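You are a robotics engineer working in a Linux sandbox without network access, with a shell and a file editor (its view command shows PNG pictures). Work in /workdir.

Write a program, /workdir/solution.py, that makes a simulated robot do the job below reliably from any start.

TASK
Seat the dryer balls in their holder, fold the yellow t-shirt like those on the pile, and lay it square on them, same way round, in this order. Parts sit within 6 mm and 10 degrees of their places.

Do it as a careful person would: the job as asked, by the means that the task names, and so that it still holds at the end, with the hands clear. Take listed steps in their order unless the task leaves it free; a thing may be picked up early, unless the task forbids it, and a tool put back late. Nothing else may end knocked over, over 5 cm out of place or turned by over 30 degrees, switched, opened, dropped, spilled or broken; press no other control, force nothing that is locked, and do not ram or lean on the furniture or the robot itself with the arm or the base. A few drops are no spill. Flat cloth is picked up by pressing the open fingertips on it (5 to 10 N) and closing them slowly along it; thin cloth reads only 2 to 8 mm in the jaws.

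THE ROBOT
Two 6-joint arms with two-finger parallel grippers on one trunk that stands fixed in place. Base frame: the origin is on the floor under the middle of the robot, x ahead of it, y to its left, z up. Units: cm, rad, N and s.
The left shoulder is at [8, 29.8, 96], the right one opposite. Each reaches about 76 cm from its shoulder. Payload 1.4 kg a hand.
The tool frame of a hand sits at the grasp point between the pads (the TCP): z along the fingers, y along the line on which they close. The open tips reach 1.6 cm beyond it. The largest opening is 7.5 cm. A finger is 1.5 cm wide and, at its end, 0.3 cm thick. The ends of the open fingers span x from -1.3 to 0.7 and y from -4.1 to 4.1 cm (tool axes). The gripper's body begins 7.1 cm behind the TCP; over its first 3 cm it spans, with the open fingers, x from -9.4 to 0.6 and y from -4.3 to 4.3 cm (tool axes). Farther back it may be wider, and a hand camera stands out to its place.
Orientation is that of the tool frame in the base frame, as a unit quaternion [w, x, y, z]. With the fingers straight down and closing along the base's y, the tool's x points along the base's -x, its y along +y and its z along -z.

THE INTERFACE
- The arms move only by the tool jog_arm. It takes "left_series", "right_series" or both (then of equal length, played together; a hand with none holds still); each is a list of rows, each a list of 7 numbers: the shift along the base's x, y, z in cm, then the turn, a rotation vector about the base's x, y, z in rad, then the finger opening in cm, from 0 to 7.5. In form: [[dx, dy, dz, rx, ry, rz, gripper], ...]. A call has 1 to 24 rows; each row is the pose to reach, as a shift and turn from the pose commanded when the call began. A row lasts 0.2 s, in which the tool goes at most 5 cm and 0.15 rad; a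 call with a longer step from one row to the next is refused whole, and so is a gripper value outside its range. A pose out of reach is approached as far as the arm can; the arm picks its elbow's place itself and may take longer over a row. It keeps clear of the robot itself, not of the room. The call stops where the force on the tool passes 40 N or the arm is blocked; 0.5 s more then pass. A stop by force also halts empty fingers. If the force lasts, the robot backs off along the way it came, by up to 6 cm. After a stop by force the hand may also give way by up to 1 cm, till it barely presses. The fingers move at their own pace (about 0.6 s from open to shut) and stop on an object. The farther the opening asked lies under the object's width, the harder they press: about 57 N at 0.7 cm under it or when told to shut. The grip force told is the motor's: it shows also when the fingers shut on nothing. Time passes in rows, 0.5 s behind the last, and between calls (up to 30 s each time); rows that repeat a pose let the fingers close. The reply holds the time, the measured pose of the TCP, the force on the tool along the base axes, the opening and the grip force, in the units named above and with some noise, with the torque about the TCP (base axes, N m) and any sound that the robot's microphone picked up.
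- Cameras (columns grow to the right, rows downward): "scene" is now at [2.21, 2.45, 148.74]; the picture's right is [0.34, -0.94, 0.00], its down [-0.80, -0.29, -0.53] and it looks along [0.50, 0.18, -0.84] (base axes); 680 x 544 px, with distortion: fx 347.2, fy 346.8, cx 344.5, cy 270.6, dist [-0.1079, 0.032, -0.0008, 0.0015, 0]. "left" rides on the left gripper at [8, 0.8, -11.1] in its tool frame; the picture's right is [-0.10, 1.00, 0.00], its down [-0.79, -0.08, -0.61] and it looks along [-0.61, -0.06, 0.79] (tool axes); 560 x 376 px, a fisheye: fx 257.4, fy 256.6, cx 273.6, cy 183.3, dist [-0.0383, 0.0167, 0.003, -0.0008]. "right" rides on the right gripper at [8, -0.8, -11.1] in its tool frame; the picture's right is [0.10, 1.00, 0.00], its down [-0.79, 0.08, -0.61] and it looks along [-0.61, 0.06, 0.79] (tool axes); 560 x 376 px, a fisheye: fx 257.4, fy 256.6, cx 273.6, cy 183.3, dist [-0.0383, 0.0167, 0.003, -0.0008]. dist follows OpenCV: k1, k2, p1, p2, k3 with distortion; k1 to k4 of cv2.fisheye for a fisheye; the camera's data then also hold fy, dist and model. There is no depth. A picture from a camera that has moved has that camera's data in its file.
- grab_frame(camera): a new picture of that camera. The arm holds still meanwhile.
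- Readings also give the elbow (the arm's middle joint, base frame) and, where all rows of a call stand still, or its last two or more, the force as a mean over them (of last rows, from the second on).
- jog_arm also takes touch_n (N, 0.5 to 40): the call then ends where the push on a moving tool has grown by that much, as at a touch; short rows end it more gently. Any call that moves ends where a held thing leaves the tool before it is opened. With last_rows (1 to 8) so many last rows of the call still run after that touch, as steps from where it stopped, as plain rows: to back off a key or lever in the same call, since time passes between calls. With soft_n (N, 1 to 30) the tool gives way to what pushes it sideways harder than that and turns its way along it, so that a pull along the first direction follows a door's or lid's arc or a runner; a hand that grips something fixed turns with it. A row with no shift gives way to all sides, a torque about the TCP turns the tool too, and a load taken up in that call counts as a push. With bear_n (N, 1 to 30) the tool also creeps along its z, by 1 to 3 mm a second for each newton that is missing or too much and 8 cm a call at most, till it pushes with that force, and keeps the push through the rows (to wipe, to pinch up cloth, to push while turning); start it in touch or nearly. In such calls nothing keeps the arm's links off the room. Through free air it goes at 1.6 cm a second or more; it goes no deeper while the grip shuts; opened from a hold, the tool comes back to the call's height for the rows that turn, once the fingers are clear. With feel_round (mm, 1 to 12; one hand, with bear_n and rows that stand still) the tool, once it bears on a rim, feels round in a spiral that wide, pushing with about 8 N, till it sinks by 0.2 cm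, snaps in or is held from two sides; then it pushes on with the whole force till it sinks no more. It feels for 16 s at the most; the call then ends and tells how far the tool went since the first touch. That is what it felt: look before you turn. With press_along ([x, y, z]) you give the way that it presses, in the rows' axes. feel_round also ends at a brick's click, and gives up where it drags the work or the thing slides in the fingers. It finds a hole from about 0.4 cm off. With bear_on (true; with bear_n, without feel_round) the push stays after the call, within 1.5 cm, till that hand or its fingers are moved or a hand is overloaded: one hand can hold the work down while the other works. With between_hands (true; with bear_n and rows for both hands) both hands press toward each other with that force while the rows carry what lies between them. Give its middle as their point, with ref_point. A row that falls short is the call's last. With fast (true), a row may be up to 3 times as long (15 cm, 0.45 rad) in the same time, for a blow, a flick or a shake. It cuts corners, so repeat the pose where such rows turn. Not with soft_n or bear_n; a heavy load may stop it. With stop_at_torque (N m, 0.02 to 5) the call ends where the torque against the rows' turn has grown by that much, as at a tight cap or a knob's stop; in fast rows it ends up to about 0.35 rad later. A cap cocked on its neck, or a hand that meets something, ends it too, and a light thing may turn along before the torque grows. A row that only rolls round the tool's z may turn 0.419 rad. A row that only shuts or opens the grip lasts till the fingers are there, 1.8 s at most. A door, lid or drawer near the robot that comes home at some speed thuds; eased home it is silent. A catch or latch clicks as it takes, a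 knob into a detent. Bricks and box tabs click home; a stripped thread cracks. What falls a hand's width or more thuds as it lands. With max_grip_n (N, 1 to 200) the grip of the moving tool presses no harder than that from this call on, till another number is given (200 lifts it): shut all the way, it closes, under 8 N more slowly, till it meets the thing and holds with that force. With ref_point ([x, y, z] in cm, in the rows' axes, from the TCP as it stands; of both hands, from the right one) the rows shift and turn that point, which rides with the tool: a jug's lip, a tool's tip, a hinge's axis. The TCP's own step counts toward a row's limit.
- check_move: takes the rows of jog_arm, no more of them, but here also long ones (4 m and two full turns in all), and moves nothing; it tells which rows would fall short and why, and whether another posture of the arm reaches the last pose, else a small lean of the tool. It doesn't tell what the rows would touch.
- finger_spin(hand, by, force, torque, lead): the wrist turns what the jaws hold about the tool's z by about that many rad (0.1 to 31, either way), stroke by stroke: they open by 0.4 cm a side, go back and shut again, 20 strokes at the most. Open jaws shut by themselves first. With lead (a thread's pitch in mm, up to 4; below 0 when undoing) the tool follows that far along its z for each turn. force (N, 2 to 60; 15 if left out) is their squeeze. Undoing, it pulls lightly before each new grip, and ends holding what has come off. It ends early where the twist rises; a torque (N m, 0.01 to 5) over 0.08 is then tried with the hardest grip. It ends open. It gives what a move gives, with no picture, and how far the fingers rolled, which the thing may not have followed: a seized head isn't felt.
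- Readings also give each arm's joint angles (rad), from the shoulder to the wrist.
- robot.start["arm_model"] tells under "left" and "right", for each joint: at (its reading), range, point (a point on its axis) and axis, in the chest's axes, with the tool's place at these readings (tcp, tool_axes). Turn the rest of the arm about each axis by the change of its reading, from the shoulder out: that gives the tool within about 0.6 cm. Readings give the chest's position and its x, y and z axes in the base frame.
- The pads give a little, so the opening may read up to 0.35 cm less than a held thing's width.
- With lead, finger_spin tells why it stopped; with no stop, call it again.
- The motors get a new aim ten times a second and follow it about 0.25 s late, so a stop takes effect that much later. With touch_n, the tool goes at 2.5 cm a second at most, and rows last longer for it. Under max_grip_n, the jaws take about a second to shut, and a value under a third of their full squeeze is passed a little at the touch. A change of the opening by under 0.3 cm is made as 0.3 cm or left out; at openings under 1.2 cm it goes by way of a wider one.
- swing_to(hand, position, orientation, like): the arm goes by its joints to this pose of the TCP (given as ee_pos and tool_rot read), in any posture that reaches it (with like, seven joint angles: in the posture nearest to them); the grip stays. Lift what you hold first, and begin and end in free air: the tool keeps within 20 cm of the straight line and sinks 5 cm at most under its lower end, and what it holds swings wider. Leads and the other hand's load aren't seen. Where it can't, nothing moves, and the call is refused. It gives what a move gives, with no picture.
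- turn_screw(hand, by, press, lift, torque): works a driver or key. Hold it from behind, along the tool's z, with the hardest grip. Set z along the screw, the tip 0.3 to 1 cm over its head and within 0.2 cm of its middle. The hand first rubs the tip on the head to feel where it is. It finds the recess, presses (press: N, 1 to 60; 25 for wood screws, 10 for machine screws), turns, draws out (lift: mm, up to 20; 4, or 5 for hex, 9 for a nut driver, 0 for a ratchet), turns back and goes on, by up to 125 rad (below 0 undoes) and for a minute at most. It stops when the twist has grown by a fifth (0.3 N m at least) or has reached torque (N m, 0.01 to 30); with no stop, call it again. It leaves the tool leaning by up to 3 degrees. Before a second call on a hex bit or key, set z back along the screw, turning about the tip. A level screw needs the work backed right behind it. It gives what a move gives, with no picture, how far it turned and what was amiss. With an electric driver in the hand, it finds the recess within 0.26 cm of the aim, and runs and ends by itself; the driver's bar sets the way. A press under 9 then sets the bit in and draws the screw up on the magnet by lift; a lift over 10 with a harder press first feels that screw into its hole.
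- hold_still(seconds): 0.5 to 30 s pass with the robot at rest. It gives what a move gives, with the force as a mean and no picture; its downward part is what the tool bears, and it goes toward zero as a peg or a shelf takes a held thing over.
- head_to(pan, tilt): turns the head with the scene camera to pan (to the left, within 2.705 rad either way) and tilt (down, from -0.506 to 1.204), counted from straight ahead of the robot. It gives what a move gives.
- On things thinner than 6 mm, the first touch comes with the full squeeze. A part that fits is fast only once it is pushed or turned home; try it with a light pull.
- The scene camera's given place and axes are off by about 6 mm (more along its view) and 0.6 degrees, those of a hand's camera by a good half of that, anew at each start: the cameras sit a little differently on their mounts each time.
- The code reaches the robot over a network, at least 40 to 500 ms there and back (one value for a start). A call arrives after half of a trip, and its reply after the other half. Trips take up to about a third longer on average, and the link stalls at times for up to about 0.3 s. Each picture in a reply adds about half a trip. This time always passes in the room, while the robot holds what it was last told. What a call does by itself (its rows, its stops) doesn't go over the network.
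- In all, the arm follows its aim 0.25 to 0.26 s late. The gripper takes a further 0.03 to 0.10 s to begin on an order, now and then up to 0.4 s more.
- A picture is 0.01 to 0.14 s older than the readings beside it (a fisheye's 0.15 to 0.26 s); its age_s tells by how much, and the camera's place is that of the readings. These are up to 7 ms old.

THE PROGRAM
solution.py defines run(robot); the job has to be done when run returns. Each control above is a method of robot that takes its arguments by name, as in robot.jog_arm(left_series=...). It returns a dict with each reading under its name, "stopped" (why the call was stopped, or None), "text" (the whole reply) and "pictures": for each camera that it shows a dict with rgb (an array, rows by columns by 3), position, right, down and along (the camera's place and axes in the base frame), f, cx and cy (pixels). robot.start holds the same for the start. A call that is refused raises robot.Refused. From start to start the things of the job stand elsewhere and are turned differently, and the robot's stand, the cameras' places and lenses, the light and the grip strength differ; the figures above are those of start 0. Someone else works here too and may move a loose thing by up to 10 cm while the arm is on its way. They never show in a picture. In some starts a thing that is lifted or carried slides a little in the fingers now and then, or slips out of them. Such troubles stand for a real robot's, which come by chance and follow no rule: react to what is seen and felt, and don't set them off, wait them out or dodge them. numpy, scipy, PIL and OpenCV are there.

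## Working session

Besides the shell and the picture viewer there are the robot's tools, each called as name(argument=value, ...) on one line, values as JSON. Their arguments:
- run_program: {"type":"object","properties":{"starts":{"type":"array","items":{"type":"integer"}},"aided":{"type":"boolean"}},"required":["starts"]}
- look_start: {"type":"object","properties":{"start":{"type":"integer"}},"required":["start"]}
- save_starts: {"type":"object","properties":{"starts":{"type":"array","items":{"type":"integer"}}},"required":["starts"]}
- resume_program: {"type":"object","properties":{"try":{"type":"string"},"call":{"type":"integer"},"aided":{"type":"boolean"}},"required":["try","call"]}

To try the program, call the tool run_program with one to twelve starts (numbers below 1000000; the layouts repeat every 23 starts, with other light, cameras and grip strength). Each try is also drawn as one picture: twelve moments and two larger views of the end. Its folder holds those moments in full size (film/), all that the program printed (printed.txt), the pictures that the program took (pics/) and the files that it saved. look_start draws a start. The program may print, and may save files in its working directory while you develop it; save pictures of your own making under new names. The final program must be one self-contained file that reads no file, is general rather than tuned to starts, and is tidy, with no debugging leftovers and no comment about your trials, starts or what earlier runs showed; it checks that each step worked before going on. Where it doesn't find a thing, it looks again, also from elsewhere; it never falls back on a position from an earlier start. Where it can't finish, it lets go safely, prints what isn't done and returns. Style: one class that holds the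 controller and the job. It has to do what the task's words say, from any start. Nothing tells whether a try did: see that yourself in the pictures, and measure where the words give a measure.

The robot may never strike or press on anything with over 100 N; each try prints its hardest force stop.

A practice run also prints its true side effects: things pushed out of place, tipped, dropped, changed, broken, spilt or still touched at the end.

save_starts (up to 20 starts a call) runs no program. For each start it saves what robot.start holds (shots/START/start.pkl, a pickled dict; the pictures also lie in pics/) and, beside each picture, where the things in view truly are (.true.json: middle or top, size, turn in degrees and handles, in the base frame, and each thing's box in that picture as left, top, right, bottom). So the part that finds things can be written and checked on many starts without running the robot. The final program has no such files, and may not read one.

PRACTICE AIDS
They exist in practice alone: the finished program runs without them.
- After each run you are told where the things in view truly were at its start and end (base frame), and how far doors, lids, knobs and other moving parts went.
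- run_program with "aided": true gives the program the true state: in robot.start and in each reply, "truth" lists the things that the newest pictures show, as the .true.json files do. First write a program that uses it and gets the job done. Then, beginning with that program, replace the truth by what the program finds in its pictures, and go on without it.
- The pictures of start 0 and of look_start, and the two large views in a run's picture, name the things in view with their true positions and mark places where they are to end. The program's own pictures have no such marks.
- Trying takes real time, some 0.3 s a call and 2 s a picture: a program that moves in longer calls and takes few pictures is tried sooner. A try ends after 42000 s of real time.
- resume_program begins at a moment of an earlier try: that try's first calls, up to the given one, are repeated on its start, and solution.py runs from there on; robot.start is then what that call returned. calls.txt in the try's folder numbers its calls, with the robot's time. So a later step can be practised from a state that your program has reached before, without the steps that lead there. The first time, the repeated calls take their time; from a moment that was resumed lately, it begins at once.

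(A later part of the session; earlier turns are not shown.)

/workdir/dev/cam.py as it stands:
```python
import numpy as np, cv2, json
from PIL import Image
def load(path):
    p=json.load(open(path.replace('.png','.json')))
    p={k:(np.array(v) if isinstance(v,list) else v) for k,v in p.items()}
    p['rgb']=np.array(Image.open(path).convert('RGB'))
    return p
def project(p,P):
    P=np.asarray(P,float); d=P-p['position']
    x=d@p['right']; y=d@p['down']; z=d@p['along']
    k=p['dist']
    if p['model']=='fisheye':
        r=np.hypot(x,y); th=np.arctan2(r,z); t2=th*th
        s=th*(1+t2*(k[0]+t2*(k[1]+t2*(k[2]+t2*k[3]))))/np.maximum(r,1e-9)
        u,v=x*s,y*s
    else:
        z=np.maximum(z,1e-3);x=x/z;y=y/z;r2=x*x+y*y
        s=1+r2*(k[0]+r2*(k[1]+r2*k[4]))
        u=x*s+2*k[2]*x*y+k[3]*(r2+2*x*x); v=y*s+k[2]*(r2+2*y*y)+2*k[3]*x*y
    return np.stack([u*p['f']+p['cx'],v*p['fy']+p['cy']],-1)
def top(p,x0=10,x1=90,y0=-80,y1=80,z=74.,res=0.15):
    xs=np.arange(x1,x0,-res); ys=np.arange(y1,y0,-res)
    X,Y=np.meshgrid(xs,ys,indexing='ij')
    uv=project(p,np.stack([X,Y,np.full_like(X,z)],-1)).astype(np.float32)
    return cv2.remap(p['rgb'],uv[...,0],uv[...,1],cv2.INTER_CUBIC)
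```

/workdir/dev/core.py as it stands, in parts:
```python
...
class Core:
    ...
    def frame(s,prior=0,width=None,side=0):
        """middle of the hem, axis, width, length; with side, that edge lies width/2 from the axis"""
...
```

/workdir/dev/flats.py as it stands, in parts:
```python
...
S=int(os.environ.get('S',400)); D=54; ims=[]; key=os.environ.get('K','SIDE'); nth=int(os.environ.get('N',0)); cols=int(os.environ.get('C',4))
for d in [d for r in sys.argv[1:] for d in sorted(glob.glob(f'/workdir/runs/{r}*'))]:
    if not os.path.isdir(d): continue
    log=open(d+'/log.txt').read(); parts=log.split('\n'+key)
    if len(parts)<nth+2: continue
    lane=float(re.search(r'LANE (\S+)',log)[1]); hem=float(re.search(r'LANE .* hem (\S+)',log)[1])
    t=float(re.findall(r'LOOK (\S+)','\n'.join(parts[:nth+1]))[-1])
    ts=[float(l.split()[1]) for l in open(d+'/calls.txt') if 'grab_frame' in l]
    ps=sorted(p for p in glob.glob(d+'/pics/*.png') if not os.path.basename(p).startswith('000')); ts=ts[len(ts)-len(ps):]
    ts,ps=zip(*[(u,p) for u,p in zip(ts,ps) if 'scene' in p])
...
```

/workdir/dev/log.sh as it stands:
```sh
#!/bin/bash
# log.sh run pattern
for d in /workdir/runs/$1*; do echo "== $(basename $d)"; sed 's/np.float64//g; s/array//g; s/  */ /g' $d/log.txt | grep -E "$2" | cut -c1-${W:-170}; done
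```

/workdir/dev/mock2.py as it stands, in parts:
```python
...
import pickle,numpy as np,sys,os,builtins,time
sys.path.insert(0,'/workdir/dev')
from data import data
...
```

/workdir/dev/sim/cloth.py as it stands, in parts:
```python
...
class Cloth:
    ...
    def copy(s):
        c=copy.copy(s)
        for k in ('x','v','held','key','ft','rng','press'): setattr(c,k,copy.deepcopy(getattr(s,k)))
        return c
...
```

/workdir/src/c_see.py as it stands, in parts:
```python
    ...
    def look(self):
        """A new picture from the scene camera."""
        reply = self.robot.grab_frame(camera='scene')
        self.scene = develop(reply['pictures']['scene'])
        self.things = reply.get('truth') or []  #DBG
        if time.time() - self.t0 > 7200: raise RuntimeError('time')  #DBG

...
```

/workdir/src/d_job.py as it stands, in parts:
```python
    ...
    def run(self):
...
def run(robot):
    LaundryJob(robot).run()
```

run_program(starts=[324,325,328,330,331,332,334,336,338,340,343,344], aided=true)

```text
start 324: the program ran to its end; ended at 458 s after 227 calls; force stops 0; side effects: none; picture: runs/042_start324/film.png
truly, at the start (base frame, cm): ball holder middle [49.6, 23.3, 75.0], turned -36.0 degrees; dryer ball middle [50.0, -5.3, 76.3], turned 62.0 degrees; dryer ball middle [37.8, 4.1, 76.3], turned 170.0 degrees; dryer ball middle [41.6, -15.1, 76.3], turned 166.0 degrees; yellow t-shirt middle [57.6, -24.0, 76.4], its own corners (two of the hem, then the upper outer ends) [[56.2, -21.6, 74.2], [52.6, -16.6, 74.3], [54.8, -16.0, 74.4], [62.5, -29.3, 74.1]], the middle of its top edge [60.0, -12.3, 74.2], 26% lying open
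truly, at the end (base frame, cm): ball holder middle [49.6, 23.3, 75.0], turned -36.0 degrees; dryer ball middle [49.8, 23.6, 76.9], turned 137.0 degrees; dryer ball middle [53.7, 28.5, 77.0], turned -130.0 degrees; dryer ball middle [46.2, 18.3, 76.9], turned -117.0 degrees; yellow t-shirt middle [62.3, -57.8, 79.3], its own corners (two of the hem, then the upper outer ends) [[68.8, -65.9, 78.9], [66.7, -65.1, 79.2], [64.0, -67.6, 78.6], [65.3, -61.0, 79.0]], the middle of its top edge [71.3, -56.9, 78.2], 28% lying open
Done.

start 325: the program ran to its end; ended at 360 s after 194 calls; force stops 0; side effects: none; picture: runs/042_start325/film.png
truly, at the start (base frame, cm): ball holder middle [53.6, 25.4, 75.0], turned -124.0 degrees; dryer ball middle [59.9, 0.9, 76.3], turned -140.0 degrees; dryer ball middle [50.2, 3.8, 76.3], turned 8.0 degrees; dryer ball middle [45.0, -27.5, 76.3], turned 131.0 degrees; yellow t-shirt middle [52.9, -17.7, 76.4], its own corners (two of the hem, then the upper outer ends) [[51.9, -15.1, 74.2], [49.2, -9.5, 74.3], [51.4, -9.3, 74.4], [56.9, -23.6, 74.1]], the middle of its top edge [57.1, -6.4, 74.2], 26% lying open
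truly, at the end (base frame, cm): ball holder middle [53.6, 25.4, 75.0], turned -124.0 degrees; dryer ball middle [53.9, 25.0, 77.0], turned 49.0 degrees; dryer ball middle [59.3, 21.5, 77.0], turned 29.0 degrees; dryer ball middle [48.6, 28.6, 76.9], turned -168.0 degrees; yellow t-shirt middle [50.4, -53.1, 79.6], its own corners (two of the hem, then the upper outer ends) [[59.3, -52.2, 79.0], [58.5, -57.4, 78.8], [48.2, -52.2, 79.9], [47.0, -51.3, 79.3]], the middle of its top edge [60.4, -54.1, 79.2], 24% lying open
Done.

start 328: the program ran to its end; ended at 402 s after 205 calls; force stops 0; side effects: none; picture: runs/042_start328/film.png
truly, at the start (base frame, cm): ball holder middle [43.5, 30.4, 75.0], turned -22.0 degrees; dryer ball middle [53.6, 14.6, 76.3], turned -42.0 degrees; dryer ball middle [37.3, 13.4, 76.3], turned -91.0 degrees; dryer ball middle [43.4, -32.1, 76.3], turned -60.0 degrees; yellow t-shirt middle [49.7, -7.2, 76.4], its own corners (two of the hem, then the upper outer ends) [[47.6, -5.4, 74.2], [42.7, -1.7, 74.3], [44.6, -0.4, 74.4], [56.0, -10.8, 74.1]], the middle of its top edge [48.4, 4.7, 74.2], 26% lying open
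truly, at the end (base frame, cm): ball holder middle [43.5, 30.4, 75.0], turned -22.0 degrees; dryer ball middle [43.5, 30.1, 76.9], turned 9.0 degrees; dryer ball middle [46.2, 36.2, 76.9], turned -28.0 degrees; dryer ball middle [41.4, 24.7, 77.0], turned 72.0 degrees; yellow t-shirt middle [55.1, -49.4, 79.0], its own corners (two of the hem, then the upper outer ends) [[60.0, -47.1, 79.0], [60.7, -54.6, 79.3], [58.3, -47.5, 78.9], [59.2, -49.3, 79.9]], the middle of its top edge [63.8, -47.2, 76.3], 30% lying open
Done.

start 330: the program ran to its end; ended at 444 s after 239 calls; force stops 3, the hardest at 41 N; side effects: none; picture: runs/042_start330/film.png
truly, at the start (base frame, cm): ball holder middle [37.1, 14.8, 75.0], turned 179.0 degrees; dryer ball middle [55.8, 8.0, 76.3], turned -152.0 degrees; dryer ball middle [33.5, -13.9, 76.3], turned -160.0 degrees; dryer ball middle [34.8, -27.2, 76.3], turned 71.0 degrees; yellow t-shirt middle [51.3, -34.2, 76.4], its own corners (two of the hem, then the upper outer ends) [[49.9, -31.8, 74.2], [46.3, -26.8, 74.3], [48.5, -26.2, 74.4], [56.2, -39.4, 74.1]], the middle of its top edge [53.5, -22.4, 74.2], 26% lying open
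truly, at the end (base frame, cm): ball holder middle [37.1, 14.8, 75.0], turned 179.0 degrees; dryer ball middle [36.6, 15.0, 77.0], turned 176.0 degrees; dryer ball middle [36.8, 8.7, 76.9], turned -159.0 degrees; dryer ball middle [37.1, 21.1, 76.9], turned 101.0 degrees; yellow t-shirt middle [40.8, -67.0, 79.3], its own corners (two of the hem, then the upper outer ends) [[47.5, -66.5, 78.3], [48.5, -69.0, 78.3], [36.1, -70.4, 79.0], [44.5, -65.7, 79.0]], the middle of its top edge [50.0, -69.1, 78.5], 24% lying open; folded red t-shirt middle [36.0, -69.7, 77.0], turned -82.0 degrees
Done.

start 331: the program ran to its end; ended at 346 s after 186 calls; force stops 0; side effects: none; picture: runs/042_start331/film.png
truly, at the start (base frame, cm): ball holder middle [58.5, 21.0, 75.0], turned 5.0 degrees; dryer ball middle [47.0, 15.9, 76.3], turned 118.0 degrees; dryer ball middle [48.9, 35.6, 76.3], turned 88.0 degrees; dryer ball middle [45.0, 1.5, 76.3], turned 32.0 degrees; yellow t-shirt middle [60.2, -11.7, 76.4], its own corners (two of the hem, then the upper outer ends) [[59.0, -9.2, 74.2], [55.9, -3.9, 74.3], [58.1, -3.5, 74.4], [64.6, -17.4, 74.1]], the middle of its top edge [63.5, -0.2, 74.2], 26% lying open
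truly, at the end (base frame, cm): ball holder middle [58.5, 20.9, 75.0], turned 5.0 degrees; dryer ball middle [59.2, 14.9, 77.0], turned 85.0 degrees; dryer ball middle [58.5, 21.3, 77.0], turned 39.0 degrees; dryer ball middle [57.9, 27.5, 77.0], turned 25.0 degrees; yellow t-shirt middle [55.3, -40.8, 78.3], its own corners (two of the hem, then the upper outer ends) [[56.3, -25.8, 75.3], [66.8, -37.4, 75.0], [55.7, -53.8, 74.1], [48.8, -36.3, 78.9]], the middle of its top edge [64.3, -39.3, 79.1], 40% lying open
Done.

start 332: the program ran to its end; ended at 267 s after 140 calls; force stops 0; side effects: none; picture: runs/042_start332/film.png
truly, at the start (base frame, cm): ball holder middle [34.2, 61.7, 75.0], turned 10.0 degrees; dryer ball middle [46.9, 40.7, 76.3], turned 149.0 degrees; dryer ball middle [35.7, 27.8, 76.3], turned 156.0 degrees; dryer ball middle [33.1, 0.3, 76.3], turned 122.0 degrees; yellow t-shirt middle [44.5, 13.8, 76.4], its own corners (two of the hem, then the upper outer ends) [[42.3, 15.5, 74.2], [37.3, 19.1, 74.3], [39.2, 20.4, 74.4], [50.8, 10.4, 74.1]], the middle of its top edge [42.8, 25.6, 74.2], 26% lying open; folded red t-shirt middle [41.8, -24.9, 77.0], turned -106.0 degrees; folded teal t-shirt middle [41.9, -25.7, 75.0], turned -109.0 degrees
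truly, at the end (base frame, cm): ball holder middle [34.2, 61.7, 75.0], turned 10.0 degrees; dryer ball middle [35.2, 55.8, 76.9], turned -158.0 degrees; dryer ball middle [33.5, 67.8, 76.9], turned -134.0 degrees; dryer ball middle [34.6, 61.7, 77.0], turned -128.0 degrees; yellow t-shirt middle [44.7, 7.2, 74.9], its own corners (two of the hem, then the upper outer ends) [[63.4, 7.2, 76.0], [61.9, 2.3, 76.6], [34.2, 2.6, 74.9], [34.1, 7.7, 74.5]], the middle of its top edge [28.1, 8.3, 74.2], 48% lying open; folded red t-shirt middle [41.8, -24.9, 77.0], turned -106.0 degrees; folded teal t-shirt middle [41.9, -25.7, 75.0], turned -109.0 degrees
Not done: fold the t-shirt, lay it on the pile; side.

start 334: the program ran to its end; ended at 451 s after 241 calls; force stops 0; side effects: none; picture: runs/042_start334/film.png
truly, at the start (base frame, cm): ball holder middle [46.5, 8.5, 75.0], turned 100.0 degrees; dryer ball middle [33.1, -1.9, 76.3], turned 41.0 degrees; dryer ball middle [40.5, 19.6, 76.3], turned -43.0 degrees; dryer ball middle [35.0, -15.9, 76.3], turned 32.0 degrees; yellow t-shirt middle [48.1, -9.4, 76.4], its own corners (two of the hem, then the upper outer ends) [[46.3, -7.2, 74.2], [42.2, -2.7, 74.3], [44.2, -1.8, 74.4], [53.7, -13.9, 74.1]], the middle of its top edge [48.8, 2.6, 74.2], 26% lying open; folded red t-shirt middle [45.4, -40.3, 77.0], turned -66.0 degrees
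truly, at the end (base frame, cm): ball holder middle [46.5, 8.5, 75.0], turned 100.0 degrees; dryer ball middle [46.8, 8.9, 76.9], turned 65.0 degrees; dryer ball middle [52.3, 9.7, 77.0], turned -59.0 degrees; dryer ball middle [39.9, 7.8, 76.9], turned 80.0 degrees; yellow t-shirt middle [44.6, -39.1, 78.5], its own corners (two of the hem, then the upper outer ends) [[50.5, -29.0, 76.0], [53.3, -41.2, 78.2], [46.7, -42.4, 78.7], [44.6, -31.5, 77.6]], the middle of its top edge [51.2, -35.0, 79.8], 32% lying open; folded red t-shirt middle [45.5, -42.3, 77.0], turned -64.0 degrees; folded teal t-shirt middle [46.3, -41.2, 75.0], turned -68.0 degrees
Done.

start 336: the program ran to its end; ended at 293 s after 166 calls; force stops 0; side effects: none; picture: runs/042_start336/film.png
truly, at the start (base frame, cm): ball holder middle [55.8, 51.6, 75.0], turned -50.0 degrees; dryer ball middle [46.0, 35.5, 76.3], turned -163.0 degrees; dryer ball middle [54.8, 30.3, 76.3], turned 37.0 degrees; dryer ball middle [38.5, -1.4, 76.3], turned 133.0 degrees; yellow t-shirt middle [54.0, 3.4, 76.4], its own corners (two of the hem, then the upper outer ends) [[51.8, 5.2, 74.2], [46.7, 8.6, 74.3], [48.5, 9.9, 74.4], [60.5, 0.3, 74.1]], the middle of its top edge [51.9, 15.2, 74.2], 26% lying open; folded red t-shirt middle [47.1, -32.6, 77.0], turned -74.0 degrees
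truly, at the end (base frame, cm): ball holder middle [55.8, 51.6, 75.0], turned -50.0 degrees; dryer ball middle [60.8, 56.0, 77.0], turned -116.0 degrees; dryer ball middle [51.2, 47.7, 76.9], turned 56.0 degrees; dryer ball middle [56.3, 51.7, 77.1], turned -162.0 degrees; yellow t-shirt middle [46.3, -32.8, 79.3], its own corners (two of the hem, then the upper outer ends) [[50.4, -18.5, 75.6], [55.6, -40.2, 78.7], [44.4, -32.3, 78.5], [41.0, -25.2, 79.3]], the middle of its top edge [54.8, -30.3, 78.7], 30% lying open; folded red t-shirt middle [47.0, -32.7, 77.0], turned -74.0 degrees; folded teal t-shirt middle [47.8, -32.7, 75.0], turned -77.0 degrees
Done.

start 338: the program ran to its end; ended at 311 s after 177 calls; force stops 0; side effects: none; picture: runs/042_start338/film.png
truly, at the start (base frame, cm): ball holder middle [49.9, 32.3, 75.0], turned 148.0 degrees; dryer ball middle [36.7, 14.5, 76.3], turned 28.0 degrees; dryer ball middle [55.5, 12.7, 76.3], turned 153.0 degrees; dryer ball middle [40.9, -21.6, 76.3], turned 107.0 degrees; yellow t-shirt middle [42.9, -7.6, 76.4], its own corners (two of the hem, then the upper outer ends) [[41.5, -5.2, 74.2], [37.8, -0.2, 74.3], [40.0, 0.4, 74.4], [47.9, -12.8, 74.1]], the middle of its top edge [45.1, 4.2, 74.2], 26% lying open
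truly, at the end (base frame, cm): ball holder middle [49.9, 32.3, 75.0], turned 148.0 degrees; dryer ball middle [53.7, 38.0, 77.0], turned 77.0 degrees; dryer ball middle [49.6, 32.4, 76.9], turned -166.0 degrees; dryer ball middle [46.9, 27.2, 77.0], turned -169.0 degrees; yellow t-shirt middle [46.7, -48.1, 79.4], its own corners (two of the hem, then the upper outer ends) [[55.8, -47.0, 79.0], [50.7, -60.3, 79.8], [49.4, -48.4, 78.7], [46.1, -38.7, 79.0]], the middle of its top edge [54.0, -52.6, 79.0], 29% lying open; folded red t-shirt middle [47.6, -49.8, 77.0], turned -115.0 degrees; folded teal t-shirt middle [47.5, -50.7, 75.0], turned -118.0 degrees
Done.

start 340: the program ran to its end; ended at 305 s after 180 calls; force stops 0; side effects: none; picture: runs/042_start340/film.png
truly, at the start (base frame, cm): ball holder middle [50.2, 24.3, 75.0], turned -41.0 degrees; dryer ball middle [32.4, 28.7, 76.3], turned -172.0 degrees; dryer ball middle [29.2, 15.5, 76.3], turned 5.0 degrees; dryer ball middle [34.8, -17.5, 76.3], turned 44.0 degrees; yellow t-shirt middle [47.8, -5.2, 76.4], its own corners (two of the hem, then the upper outer ends) [[46.2, -3.0, 74.2], [42.1, 1.7, 74.3], [44.3, 2.5, 74.4], [53.2, -10.0, 74.1]], the middle of its top edge [49.0, 6.7, 74.2], 27% lying open
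truly, at the end (base frame, cm): ball holder middle [50.2, 24.3, 75.0], turned -41.0 degrees; dryer ball middle [53.9, 29.0, 77.0], turned -153.0 degrees; dryer ball middle [50.3, 24.3, 76.9], turned 50.0 degrees; dryer ball middle [45.7, 19.2, 77.0], turned 120.0 degrees; yellow t-shirt middle [50.8, -39.3, 79.5], its own corners (two of the hem, then the upper outer ends) [[60.5, -36.6, 79.1], [59.0, -41.5, 78.8], [51.4, -48.8, 79.9], [48.0, -39.9, 79.3]], the middle of its top edge [59.3, -38.5, 78.9], 28% lying open
Done.

start 343: the program ran to its end; ended at 390 s after 216 calls; force stops 0; side effects: none; picture: runs/042_start343/film.png
truly, at the start (base frame, cm): ball holder middle [56.8, 26.1, 75.0], turned 6.0 degrees; dryer ball middle [47.6, 3.5, 76.3], turned 20.0 degrees; dryer ball middle [53.1, -6.4, 76.3], turned 97.0 degrees; dryer ball middle [41.2, -32.4, 76.3], turned -66.0 degrees; yellow t-shirt middle [57.5, -27.0, 76.4], its own corners (two of the hem, then the upper outer ends) [[56.7, -24.4, 74.2], [54.5, -18.6, 74.3], [56.8, -18.6, 74.4], [61.0, -33.3, 74.1]], the middle of its top edge [62.7, -16.2, 74.2], 26% lying open
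truly, at the end (base frame, cm): ball holder middle [56.8, 25.9, 75.0], turned 6.0 degrees; dryer ball middle [57.5, 19.9, 77.0], turned 12.0 degrees; dryer ball middle [56.3, 26.1, 77.0], turned 95.0 degrees; dryer ball middle [55.8, 32.6, 77.1], turned -24.0 degrees; yellow t-shirt middle [53.4, -52.4, 79.6], its own corners (two of the hem, then the upper outer ends) [[61.5, -49.7, 78.9], [60.6, -55.4, 79.8], [50.2, -53.6, 79.0], [55.4, -50.7, 78.6]], the middle of its top edge [62.2, -53.7, 78.4], 25% lying open
Done.

start 344: the program ran to its end; ended at 333 s after 174 calls; force stops 0; side effects: none; picture: runs/042_start344/film.png
truly, at the start (base frame, cm): ball holder middle [49.1, 23.6, 75.0], turned -161.0 degrees; dryer ball middle [41.5, 7.0, 76.3], turned 171.0 degrees; dryer ball middle [49.8, 2.8, 76.3], turned 119.0 degrees; dryer ball middle [38.7, -11.4, 76.3], turned -77.0 degrees; yellow t-shirt middle [56.1, -12.3, 76.4], its own corners (two of the hem, then the upper outer ends) [[54.3, -10.2, 74.2], [50.0, -5.8, 74.3], [52.1, -4.9, 74.4], [61.8, -16.7, 74.1]], the middle of its top edge [56.5, -0.3, 74.2], 26% lying open
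truly, at the end (base frame, cm): ball holder middle [49.2, 23.6, 75.0], turned -161.0 degrees; dryer ball middle [51.6, 17.3, 76.9], turned 167.0 degrees; dryer ball middle [48.7, 23.9, 77.0], turned 114.0 degrees; dryer ball middle [46.7, 29.5, 76.9], turned -61.0 degrees; yellow t-shirt middle [49.7, -51.3, 79.5], its own corners (two of the hem, then the upper outer ends) [[55.6, -47.3, 79.0], [57.0, -52.4, 79.5], [49.2, -52.1, 78.8], [51.4, -48.2, 78.9]], the middle of its top edge [57.7, -48.5, 78.3], 25% lying open
Done.
```

```bash
cd /workdir; W=200 dev/log.sh 042 'RESULT|packet|FAILED|PARK|STOPPED|NO STANCE|NOT THERE'; S=150 D=62 python3 dev/stage.py 12 042_start324:4.. 042_start325:4.. 042_start328:4.. 042_start330:4.. 042_start331:4.. 042_start332:4..
```

```text
== 042_start324
 packet [52. -3.] -44.16 L 34.74 W 35.8 fill 0.43
 packet [55. -4.1] 21.6 L 19.76 W 16.41 fill 0.77
 packet [54.7 -4. ] 21.75 L 19.5 W 16.4 fill 0.77
 packet [ 64.1 -57.2] -24.11 L 19.93 W 18.56 fill 0.7
RESULT [ 1.9 -2.2] -15.86 19.93 18.56
 packet [ 62.9 -56.3] -10.55 L 19.94 W 18.44 fill 0.75
RESULT [ 0.6 -1.5] -2.3 19.94 18.44
 packet [ 62.6 -56. ] -8.91 L 19.94 W 18.6 fill 0.77
RESULT [ 0.3 -1.1] -0.66 19.94 18.6
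 packet [ 62.5 -55.6] -6.55 L 19.58 W 19.23 fill 0.78
RESULT [ 0.1 -0.8] 1.7 19.58 19.23
== 042_start325
 STOPPED 50.3 stopped in row 8 (left hand): the held thing left the tool; the commanded pose is now the measured one [] [([39.8, 0.2, 85.7])]
 packet [51.7 -0.3] -5.14 L 18.61 W 17.5 fill 0.85
 packet [51.5 -0.3] -4.98 L 18.58 W 17.44 fill 0.84
 packet [ 51.3 -51.8] -5.29 L 20.9 W 18.1 fill 0.79
RESULT [0.3 3. ] 0.71 20.9 18.1
 packet [ 51.3 -52.4] -5.35 L 20.75 W 17.17 fill 0.81
RESULT [0.3 2.5] 0.65 20.75 17.17
 packet [ 51.3 -52.8] -5.56 L 20.74 W 16.73 fill 0.82
RESULT [0.4 2.1] 0.44 20.74 16.73
 packet [ 51.3 -52.8] -5.27 L 20.75 W 16.77 fill 0.81
RESULT [0.4 2.1] 0.73 20.75 16.77
== 042_start328
 packet [40.7 -4.8] 36.05 L 37.12 W 36.66 fill 0.48
 packet [45.9 -5.1] 36.1 L 36.47 W 36.13 fill 0.48
 packet [54.4 -4.1] 7.99 L 21.18 W 21.11 fill 0.79
 packet [54.1 -4.1] 7.71 L 20.99 W 20.86 fill 0.8
 packet [ 53.1 -47.6] 17.92 L 19.23 W 21.39 fill 0.86
RESULT [-0.1 2.5] 6.67 19.23 21.39
 packet [ 53.8 -49.4] 16.86 L 18.83 W 20.97 fill 0.87
RESULT [0.3 0.6] 5.61 18.83 20.97
 packet [ 53.8 -49.4] 16.68 L 18.85 W 21.05 fill 0.86
RESULT [0.3 0.6] 5.43 18.85 21.05
 packet [ 53.7 -49.4] 16.89 L 18.89 W 21.05 fill 0.86
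RESULT [0.2 0.6] 5.64 18.89 21.05
== 042_start330
 packet [46.7 -6.4] -44.5 L 34.38 W 34.94 fill 0.43
 STOPPED 336.7 stopped in row 9 (right hand): the force on the tool passed its limit at 41 N (the readings are from after the stop); the commanded pose is now the measured one [] [([27.8, -1.4, 74.5])
 STOPPED 342.6 stopped in row 2 (right hand): the force on the tool passed its limit at 40 N (the readings are from after the stop) (hand on the other arm); the commanded pose is now the measured one 
 STOPPED 345.5 stopped in row 9 (right hand): the force on the tool passed its limit at 40 N (the readings are from after the stop); the commanded pose is now the measured one [] [([28.4, -0.4, 74.4])
 packet [46.5 -6.4] -44.54 L 34.54 W 35.37 fill 0.43
 packet [53.2 -6.6] 1.92 L 20.06 W 15.54 fill 0.84
 packet [52.9 -6.5] 1.86 L 19.86 W 15.39 fill 0.84
 packet [ 39.9 -65.8] 3.99 L 19.8 W 17.66 fill 0.86
RESULT [-2. 1.8] 9.99 19.8 17.66
 packet [ 41.1 -67.2] -1.83 L 19.55 W 17.55 fill 0.86
RESULT [-0.6 0.5] 4.17 19.55 17.55
 packet [ 41.2 -67.3] -2.12 L 19.9 W 17.54 fill 0.84
RESULT [-0.5 0.5] 3.88 19.9 17.54
 packet [ 41.3 -67.3] -2.74 L 19.67 W 17.56 fill 0.85
RESULT [-0.5 0.5] 3.26 19.67 17.56
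== 042_start331
 packet [57. -6.5] 38.04 L 34.88 W 35.33 fill 0.48
 packet [55.5 -7.1] 7.48 L 21.08 W 25.98 fill 0.69
 packet [55.2 -7. ] 7.02 L 20.95 W 25.7 fill 0.69
 packet [ 53.6 -33.9] 51.26 L 29.24 W 29.15 fill 0.57
RESULT [1.9 7. ] 21.26 29.24 29.15
 packet [ 53.8 -37.1] 55.32 L 27.06 W 26.98 fill 0.62
RESULT [0.5 4.1] 25.32 27.06 26.98
 packet [ 54. -38.3] 57.58 L 26.05 W 27.01 fill 0.63
RESULT [0.1 3.1] 27.58 26.05 27.01
 packet [ 54. -38.8] 58.19 L 25.11 W 26.55 fill 0.66
RESULT [-0.3 2.6] 28.19 25.11 26.55
== 042_start332
FAILED side
== 042_start334
 packet [ 45.7 -10.9] -39.73 L 34.02 W 33.66 fill 0.52
 packet [ 46.2 -10.6] -39.37 L 34.53 W 33.64 fill 0.53
 packet [ 46.9 -10.8] -38.73 L 34.03 W 32.91 fill 0.52
 packet [ 54.2 -11. ] -4.47 L 18.43 W 20.19 fill 0.82
 packet [ 54. -11.] -4.42 L 18.34 W 20.0 fill 0.82
 packet [ 43.7 -36.3] 35.63 L 19.51 W 23.75 fill 0.84
RESULT [0.3 2.7] 10.13 19.51 23.75
 packet [ 43.7 -36.6] 35.3 L 19.73 W 24.02 fill 0.83
RESULT [0.2 2.5] 9.8 19.73 24.02
 packet [ 43.7 -36.7] 35.05 L 19.69 W 24.22 fill 0.82
RESULT [0.1 2.4] 9.55 19.69 24.22
 packet [ 43.9 -37.4] 36.35 L 19.91 W 24.48 fill 0.81
RESULT [0. 1.6] 10.85 19.91 24.48
== 042_start336
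 packet [53.2 3.3] 12.85 L 19.93 W 20.14 fill 0.8
 packet [52.9 3.3] 13.0 L 19.76 W 20.0 fill 0.8
 packet [ 46.1 -29.5] 24.63 L 20.08 W 22.33 fill 0.81
RESULT [0.3 3.5] 8.13 20.08 22.33
 packet [ 46.1 -30.1] 22.88 L 19.54 W 23.26 fill 0.82
RESULT [0.2 3. ] 6.38 19.54 23.26
 packet [ 46.3 -30.8] 22.29 L 19.42 W 23.76 fill 0.81
RESULT [0.1 2.2] 5.79 19.42 23.76
 packet [ 46.3 -31.1] 22.99 L 19.44 W 23.65 fill 0.81
RESULT [-0. 1.9] 6.49 19.44 23.65
== 042_start338
 packet [52.7 0.2] 11.13 L 18.42 W 19.28 fill 0.87
 packet [52.4 0.2] 11.41 L 18.23 W 19.21 fill 0.87
 packet [ 48.7 -46.4] -12.13 L 21.6 W 22.64 fill 0.77
RESULT [-1. 3.9] 12.62 21.6 22.64
 packet [ 49. -47.5] -18.86 L 21.65 W 22.57 fill 0.77
RESULT [-0.2 3. ] 5.89 21.65 22.57
 packet [ 48.9 -48.2] -20.87 L 21.57 W 22.44 fill 0.77
RESULT [-0. 2.3] 3.88 21.57 22.44
 packet [ 48.7 -48.8] -21.06 L 21.25 W 22.46 fill 0.77
RESULT [0. 1.7] 3.69 21.25 22.46
== 042_start340
 packet [51.3 -3.6] -3.16 L 18.27 W 18.33 fill 0.88
 packet [51. -3.6] -3.21 L 18.24 W 18.3 fill 0.88
 packet [ 52.9 -39.1] 1.13 L 20.14 W 19.53 fill 0.83
RESULT [2.1 0.4] 1.13 20.14 19.53
 packet [ 52. -39.4] -1.98 L 19.83 W 19.44 fill 0.85
RESULT [1.1 0.1] -1.98 19.83 19.44
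 packet [ 52. -39.4] -2.08 L 19.86 W 19.42 fill 0.85
RESULT [1.1 0.1] -2.08 19.86 19.42
 packet [ 51.8 -39.4] -2.46 L 19.93 W 19.38 fill 0.85
RESULT [1. 0.1] -2.46 19.93 19.38
== 042_start343
 packet [52.7 -2. ] 36.65 L 35.38 W 35.21 fill 0.44
 packet [53. -2.2] 37.32 L 34.95 W 34.29 fill 0.45
 packet [54. -2.9] -3.44 L 18.89 W 16.64 fill 0.85
 packet [53.7 -2.9] -3.26 L 18.71 W 16.58 fill 0.85
 packet [ 54.5 -49.2] 3.15 L 20.18 W 16.92 fill 0.85
RESULT [0.2 2.6] 5.4 20.18 16.92
 packet [ 54.3 -50.3] 1.09 L 20.51 W 17.79 fill 0.81
RESULT [0.1 1.5] 3.34 20.51 17.79
 packet [ 54.4 -50.4] 2.44 L 21.21 W 17.8 fill 0.78
RESULT [0.2 1.4] 4.69 21.21 17.8
 packet [ 54.5 -50.4] 2.72 L 21.21 W 17.85 fill 0.78
RESULT [0.3 1.4] 4.97 21.21 17.85
== 042_start344
 packet [51.9 -2.9] -44.36 L 34.71 W 35.45 fill 0.44
 packet [55. -4.4] 7.11 L 20.29 W 15.58 fill 0.87
 packet [54.7 -4.4] 7.29 L 20.11 W 15.52 fill 0.87
 packet [ 49.8 -48.8] 26.21 L 20.41 W 17.3 fill 0.87
RESULT [0.6 2. ] 3.71 20.41 17.3
 packet [ 49.9 -49.4] 24.23 L 20.65 W 17.87 fill 0.84
RESULT [0.5 1.4] 1.73 20.65 17.87
 packet [ 49.9 -49.5] 23.47 L 20.54 W 17.95 fill 0.84
RESULT [0.5 1.3] 0.97 20.54 17.95
 packet [ 49.9 -49.6] 23.5 L 20.46 W 18.0 fill 0.84
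RESULT [0.4 1.2] 1.0 20.46 18.0
```

View /tmp/a.png

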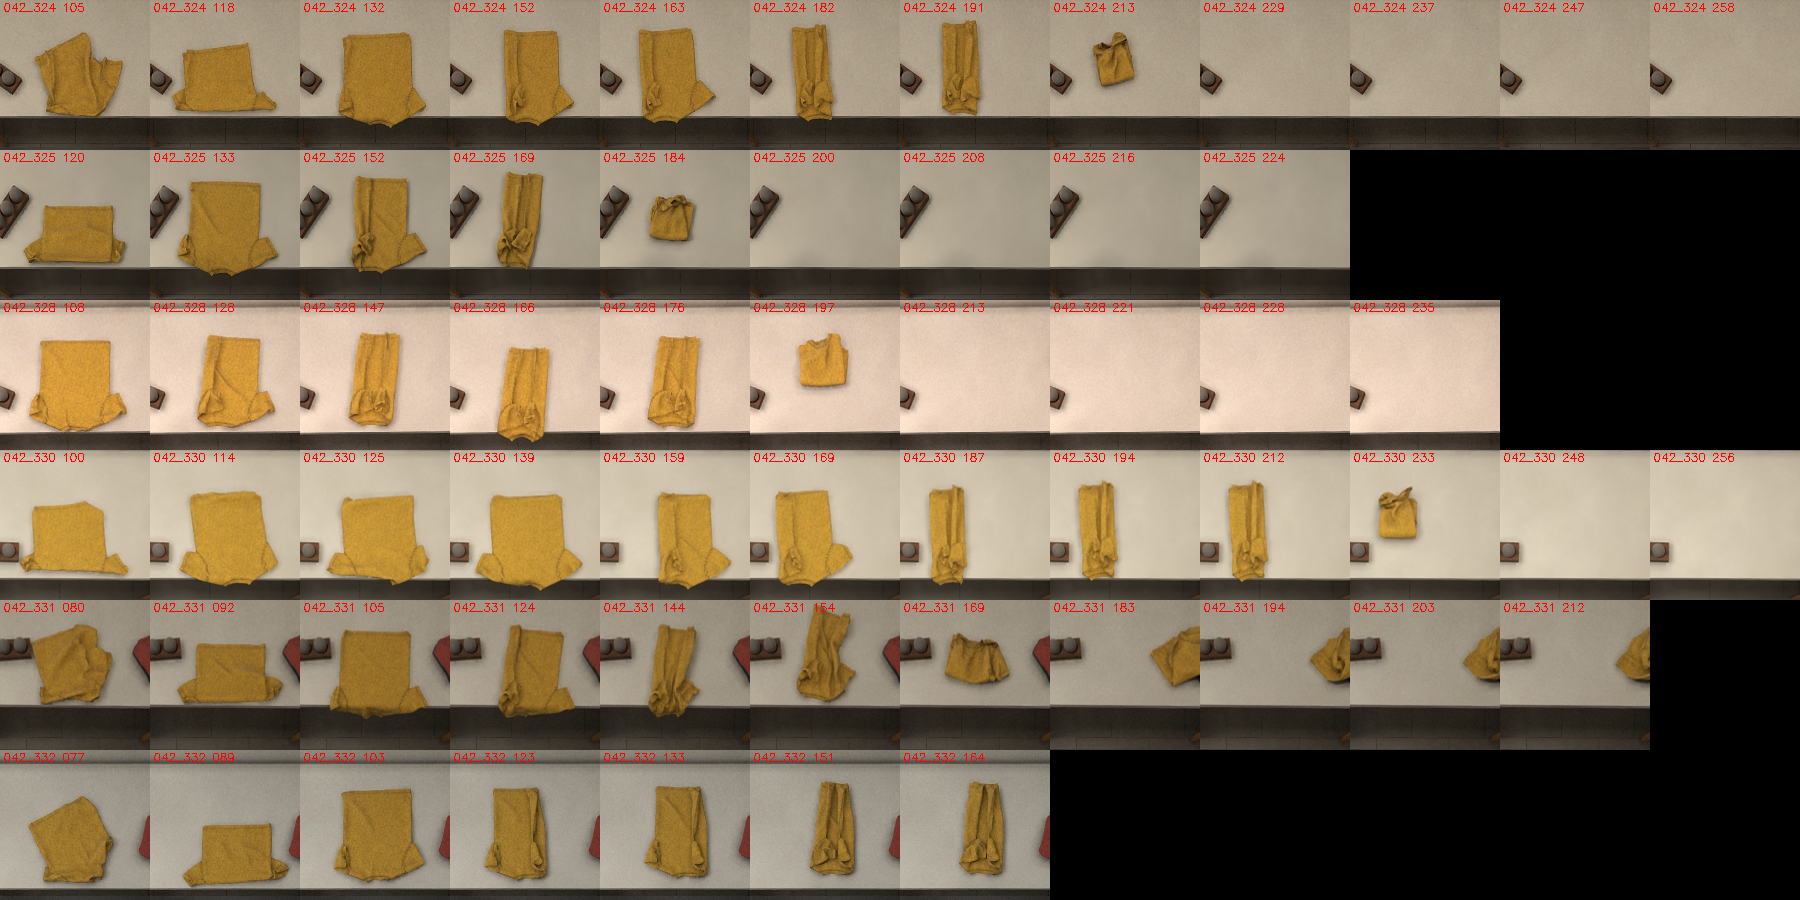

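```bash
cd /workdir; cat > dev/ends.py <<'E'
"""ends.py run... : scene pictures near the pile, turned into its frame. P=python list slice of the pictures after DRAG"""
import sys,glob,os,re
sys.path.insert(0,'/workdir/dev')
from cam import *
S=int(os.environ.get('S',300)); D=float(os.environ.get('D',34)); cols=int(os.environ.get('C',6)); ims=[]; Z=float(os.environ.get('Z',79))
for d in [d for r in sys.argv[1:] for d in sorted(glob.glob(f'/workdir/runs/{r}*'))]:
    log=open(d+'/log.txt').read()
    if 'RESULT' not in log: continue
    m=re.findall(r'pile \[\s*(\S+)\s+(\S+)\s*\] (\S+)',log)[-1]; x,y,yaw=map(float,m)
    T=[float(t) for t in re.findall(r'LOOK (\S+)',log.split('DRAG')[-1])]
    ts=[float(l.split()[1]) for l in open(d+'/calls.txt') if 'grab_frame' in l]
    ps=sorted(p for p in glob.glob(d+'/pics/*.png') if not os.path.basename(p).startswith('000')); ts=ts[len(ts)-len(ps):]
    ts,ps=zip(*[(u,p) for u,p in zip(ts,ps) if 'scene' in p])
    ks=[min(range(len(ts)),key=lambda k:abs(ts[k]-t-0.3)+(9 if ts[k]<t-0.06 else 0)) for t in T]
    ks=[ks[0]-3,ks[0]-2,ks[0]-1]+ks
    for k in [ks[min(i,len(ks)-1)] for i in eval(os.environ.get('P','[-1]'))]:
        R=int(S*1.5); im=top(load(ps[k]),x0=x-D*.75,x1=x+D*.75,y0=y-D*.75,y1=y+D*.75,res=D/S,z=Z)[:R,:R].copy()
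        M=cv2.getRotationMatrix2D((R/2,R/2),-yaw,1); M[:,2]-=(R-S)/2; im=cv2.warpAffine(im,M,(S,S),flags=cv2.INTER_CUBIC)
        im=np.clip(im*(205/np.percentile(im,90)),0,255).astype(np.uint8)
        for sa in(1,-1):
            for sb in(1,-1):
                p=np.array([S/2+sb*8.7*S/D,S/2+sa*9.5*S/D]).astype(int); cv2.line(im,tuple(p),(p[0]-sb*8,p[1]),(0,0,255)); cv2.line(im,tuple(p),(p[0],p[1]-sa*8),(0,0,255))
        cv2.putText(im,os.path.basename(d).replace('start','')+' '+os.path.basename(ps[k])[:3],(3,11),0,0.4,(255,0,0),1); ims.append(im)
while len(ims)%cols: ims.append(ims[0]*0)
Image.fromarray(np.vstack([np.hstack(ims[i:i+cols]) for i in range(0,len(ims),cols)])).save('/tmp/a.png')
E
S=230 C=8 P='[3,-1]' python3 dev/ends.py 042
```

```text
(no output)
```

View /tmp/a.png

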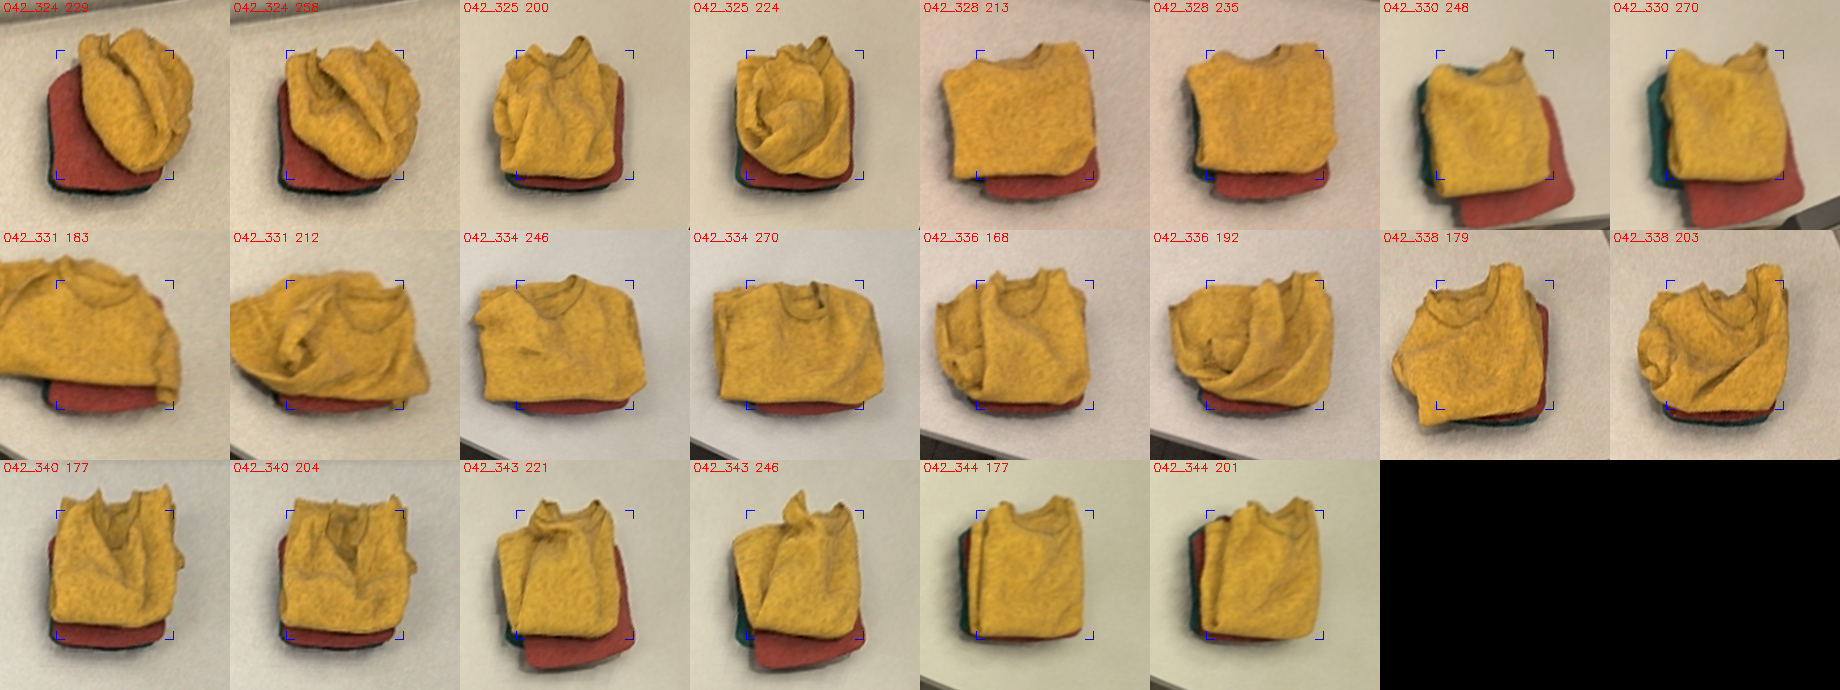

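```bash
cd /workdir; cat > dev/packs.py <<'E'
"""packs.py run... : strip before the half fold, and packet after it"""
import sys,glob,os,re
sys.path.insert(0,'/workdir/dev')
from cam import *
S=int(os.environ.get('S',300)); cols=int(os.environ.get('C',6)); ims=[]
for d in [d for r in sys.argv[1:] for d in sorted(glob.glob(f'/workdir/runs/{r}*'))]:
    log=open(d+'/log.txt').read()
    if 'HALF' not in log: continue
    i=log.rindex('HALF'); 
    if 'packet' not in log[i:]: continue
    t0=float(re.findall(r'LOOK (\S+)',log[:i])[-1]); t1=float(re.findall(r'LOOK (\S+)',log[i:])[0])
    x0,y0,w0=map(float,re.findall(r'axis \[\s*(\S+)\s+(\S+)\s*\] (\S+)',log[:i])[-1]); x0+=18*np.cos(np.radians(w0)); y0+=18*np.sin(np.radians(w0))
    x1,y1,w1=map(float,re.findall(r'packet \[\s*(\S+)\s+(\S+)\s*\] (\S+)',log[i:])[0])
    ts=[float(l.split()[1]) for l in open(d+'/calls.txt') if 'grab_frame' in l]
    ps=sorted(p for p in glob.glob(d+'/pics/*.png') if not os.path.basename(p).startswith('000')); ts=ts[len(ts)-len(ps):]
    ts,ps=zip(*[(u,p) for u,p in zip(ts,ps) if 'scene' in p]); row=[]
    for t,x,y,D,cut in ((t0,x0,y0,44,0.16),(t1,x1,y1,30,0.04)):
        k=min(range(len(ts)),key=lambda k:abs(ts[k]-t-0.3)+(9 if ts[k]<t-0.06 else 0))
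        im=top(load(ps[k]),x0=x-D/2,x1=x+D/2,y0=y-D/2,y1=y+D/2,res=D/S,z=75)[:S,:S]
        im=np.clip(im*(205/np.percentile(im,90)),0,255).astype(np.uint8)[:,int(cut*S):S-int(cut*S)].copy()
        cv2.putText(im,os.path.basename(d).replace('start','')+' '+os.path.basename(ps[k])[:3],(3,11),0,0.4,(255,0,0),1); row.append(im)
    ims.append(np.hstack(row))
while len(ims)%cols: ims.append(ims[0]*0)
Image.fromarray(np.vstack([np.hstack(ims[i:i+cols]) for i in range(0,len(ims),cols)])).save('/tmp/a.png')
E
S=300 C=4 python3 dev/packs.py 042; cp /tmp/a.png /tmp/b.png; D=50 S=190 C=8 P='[0,1,2,3]' python3 dev/ends.py 042
```

```text
(no output)
```

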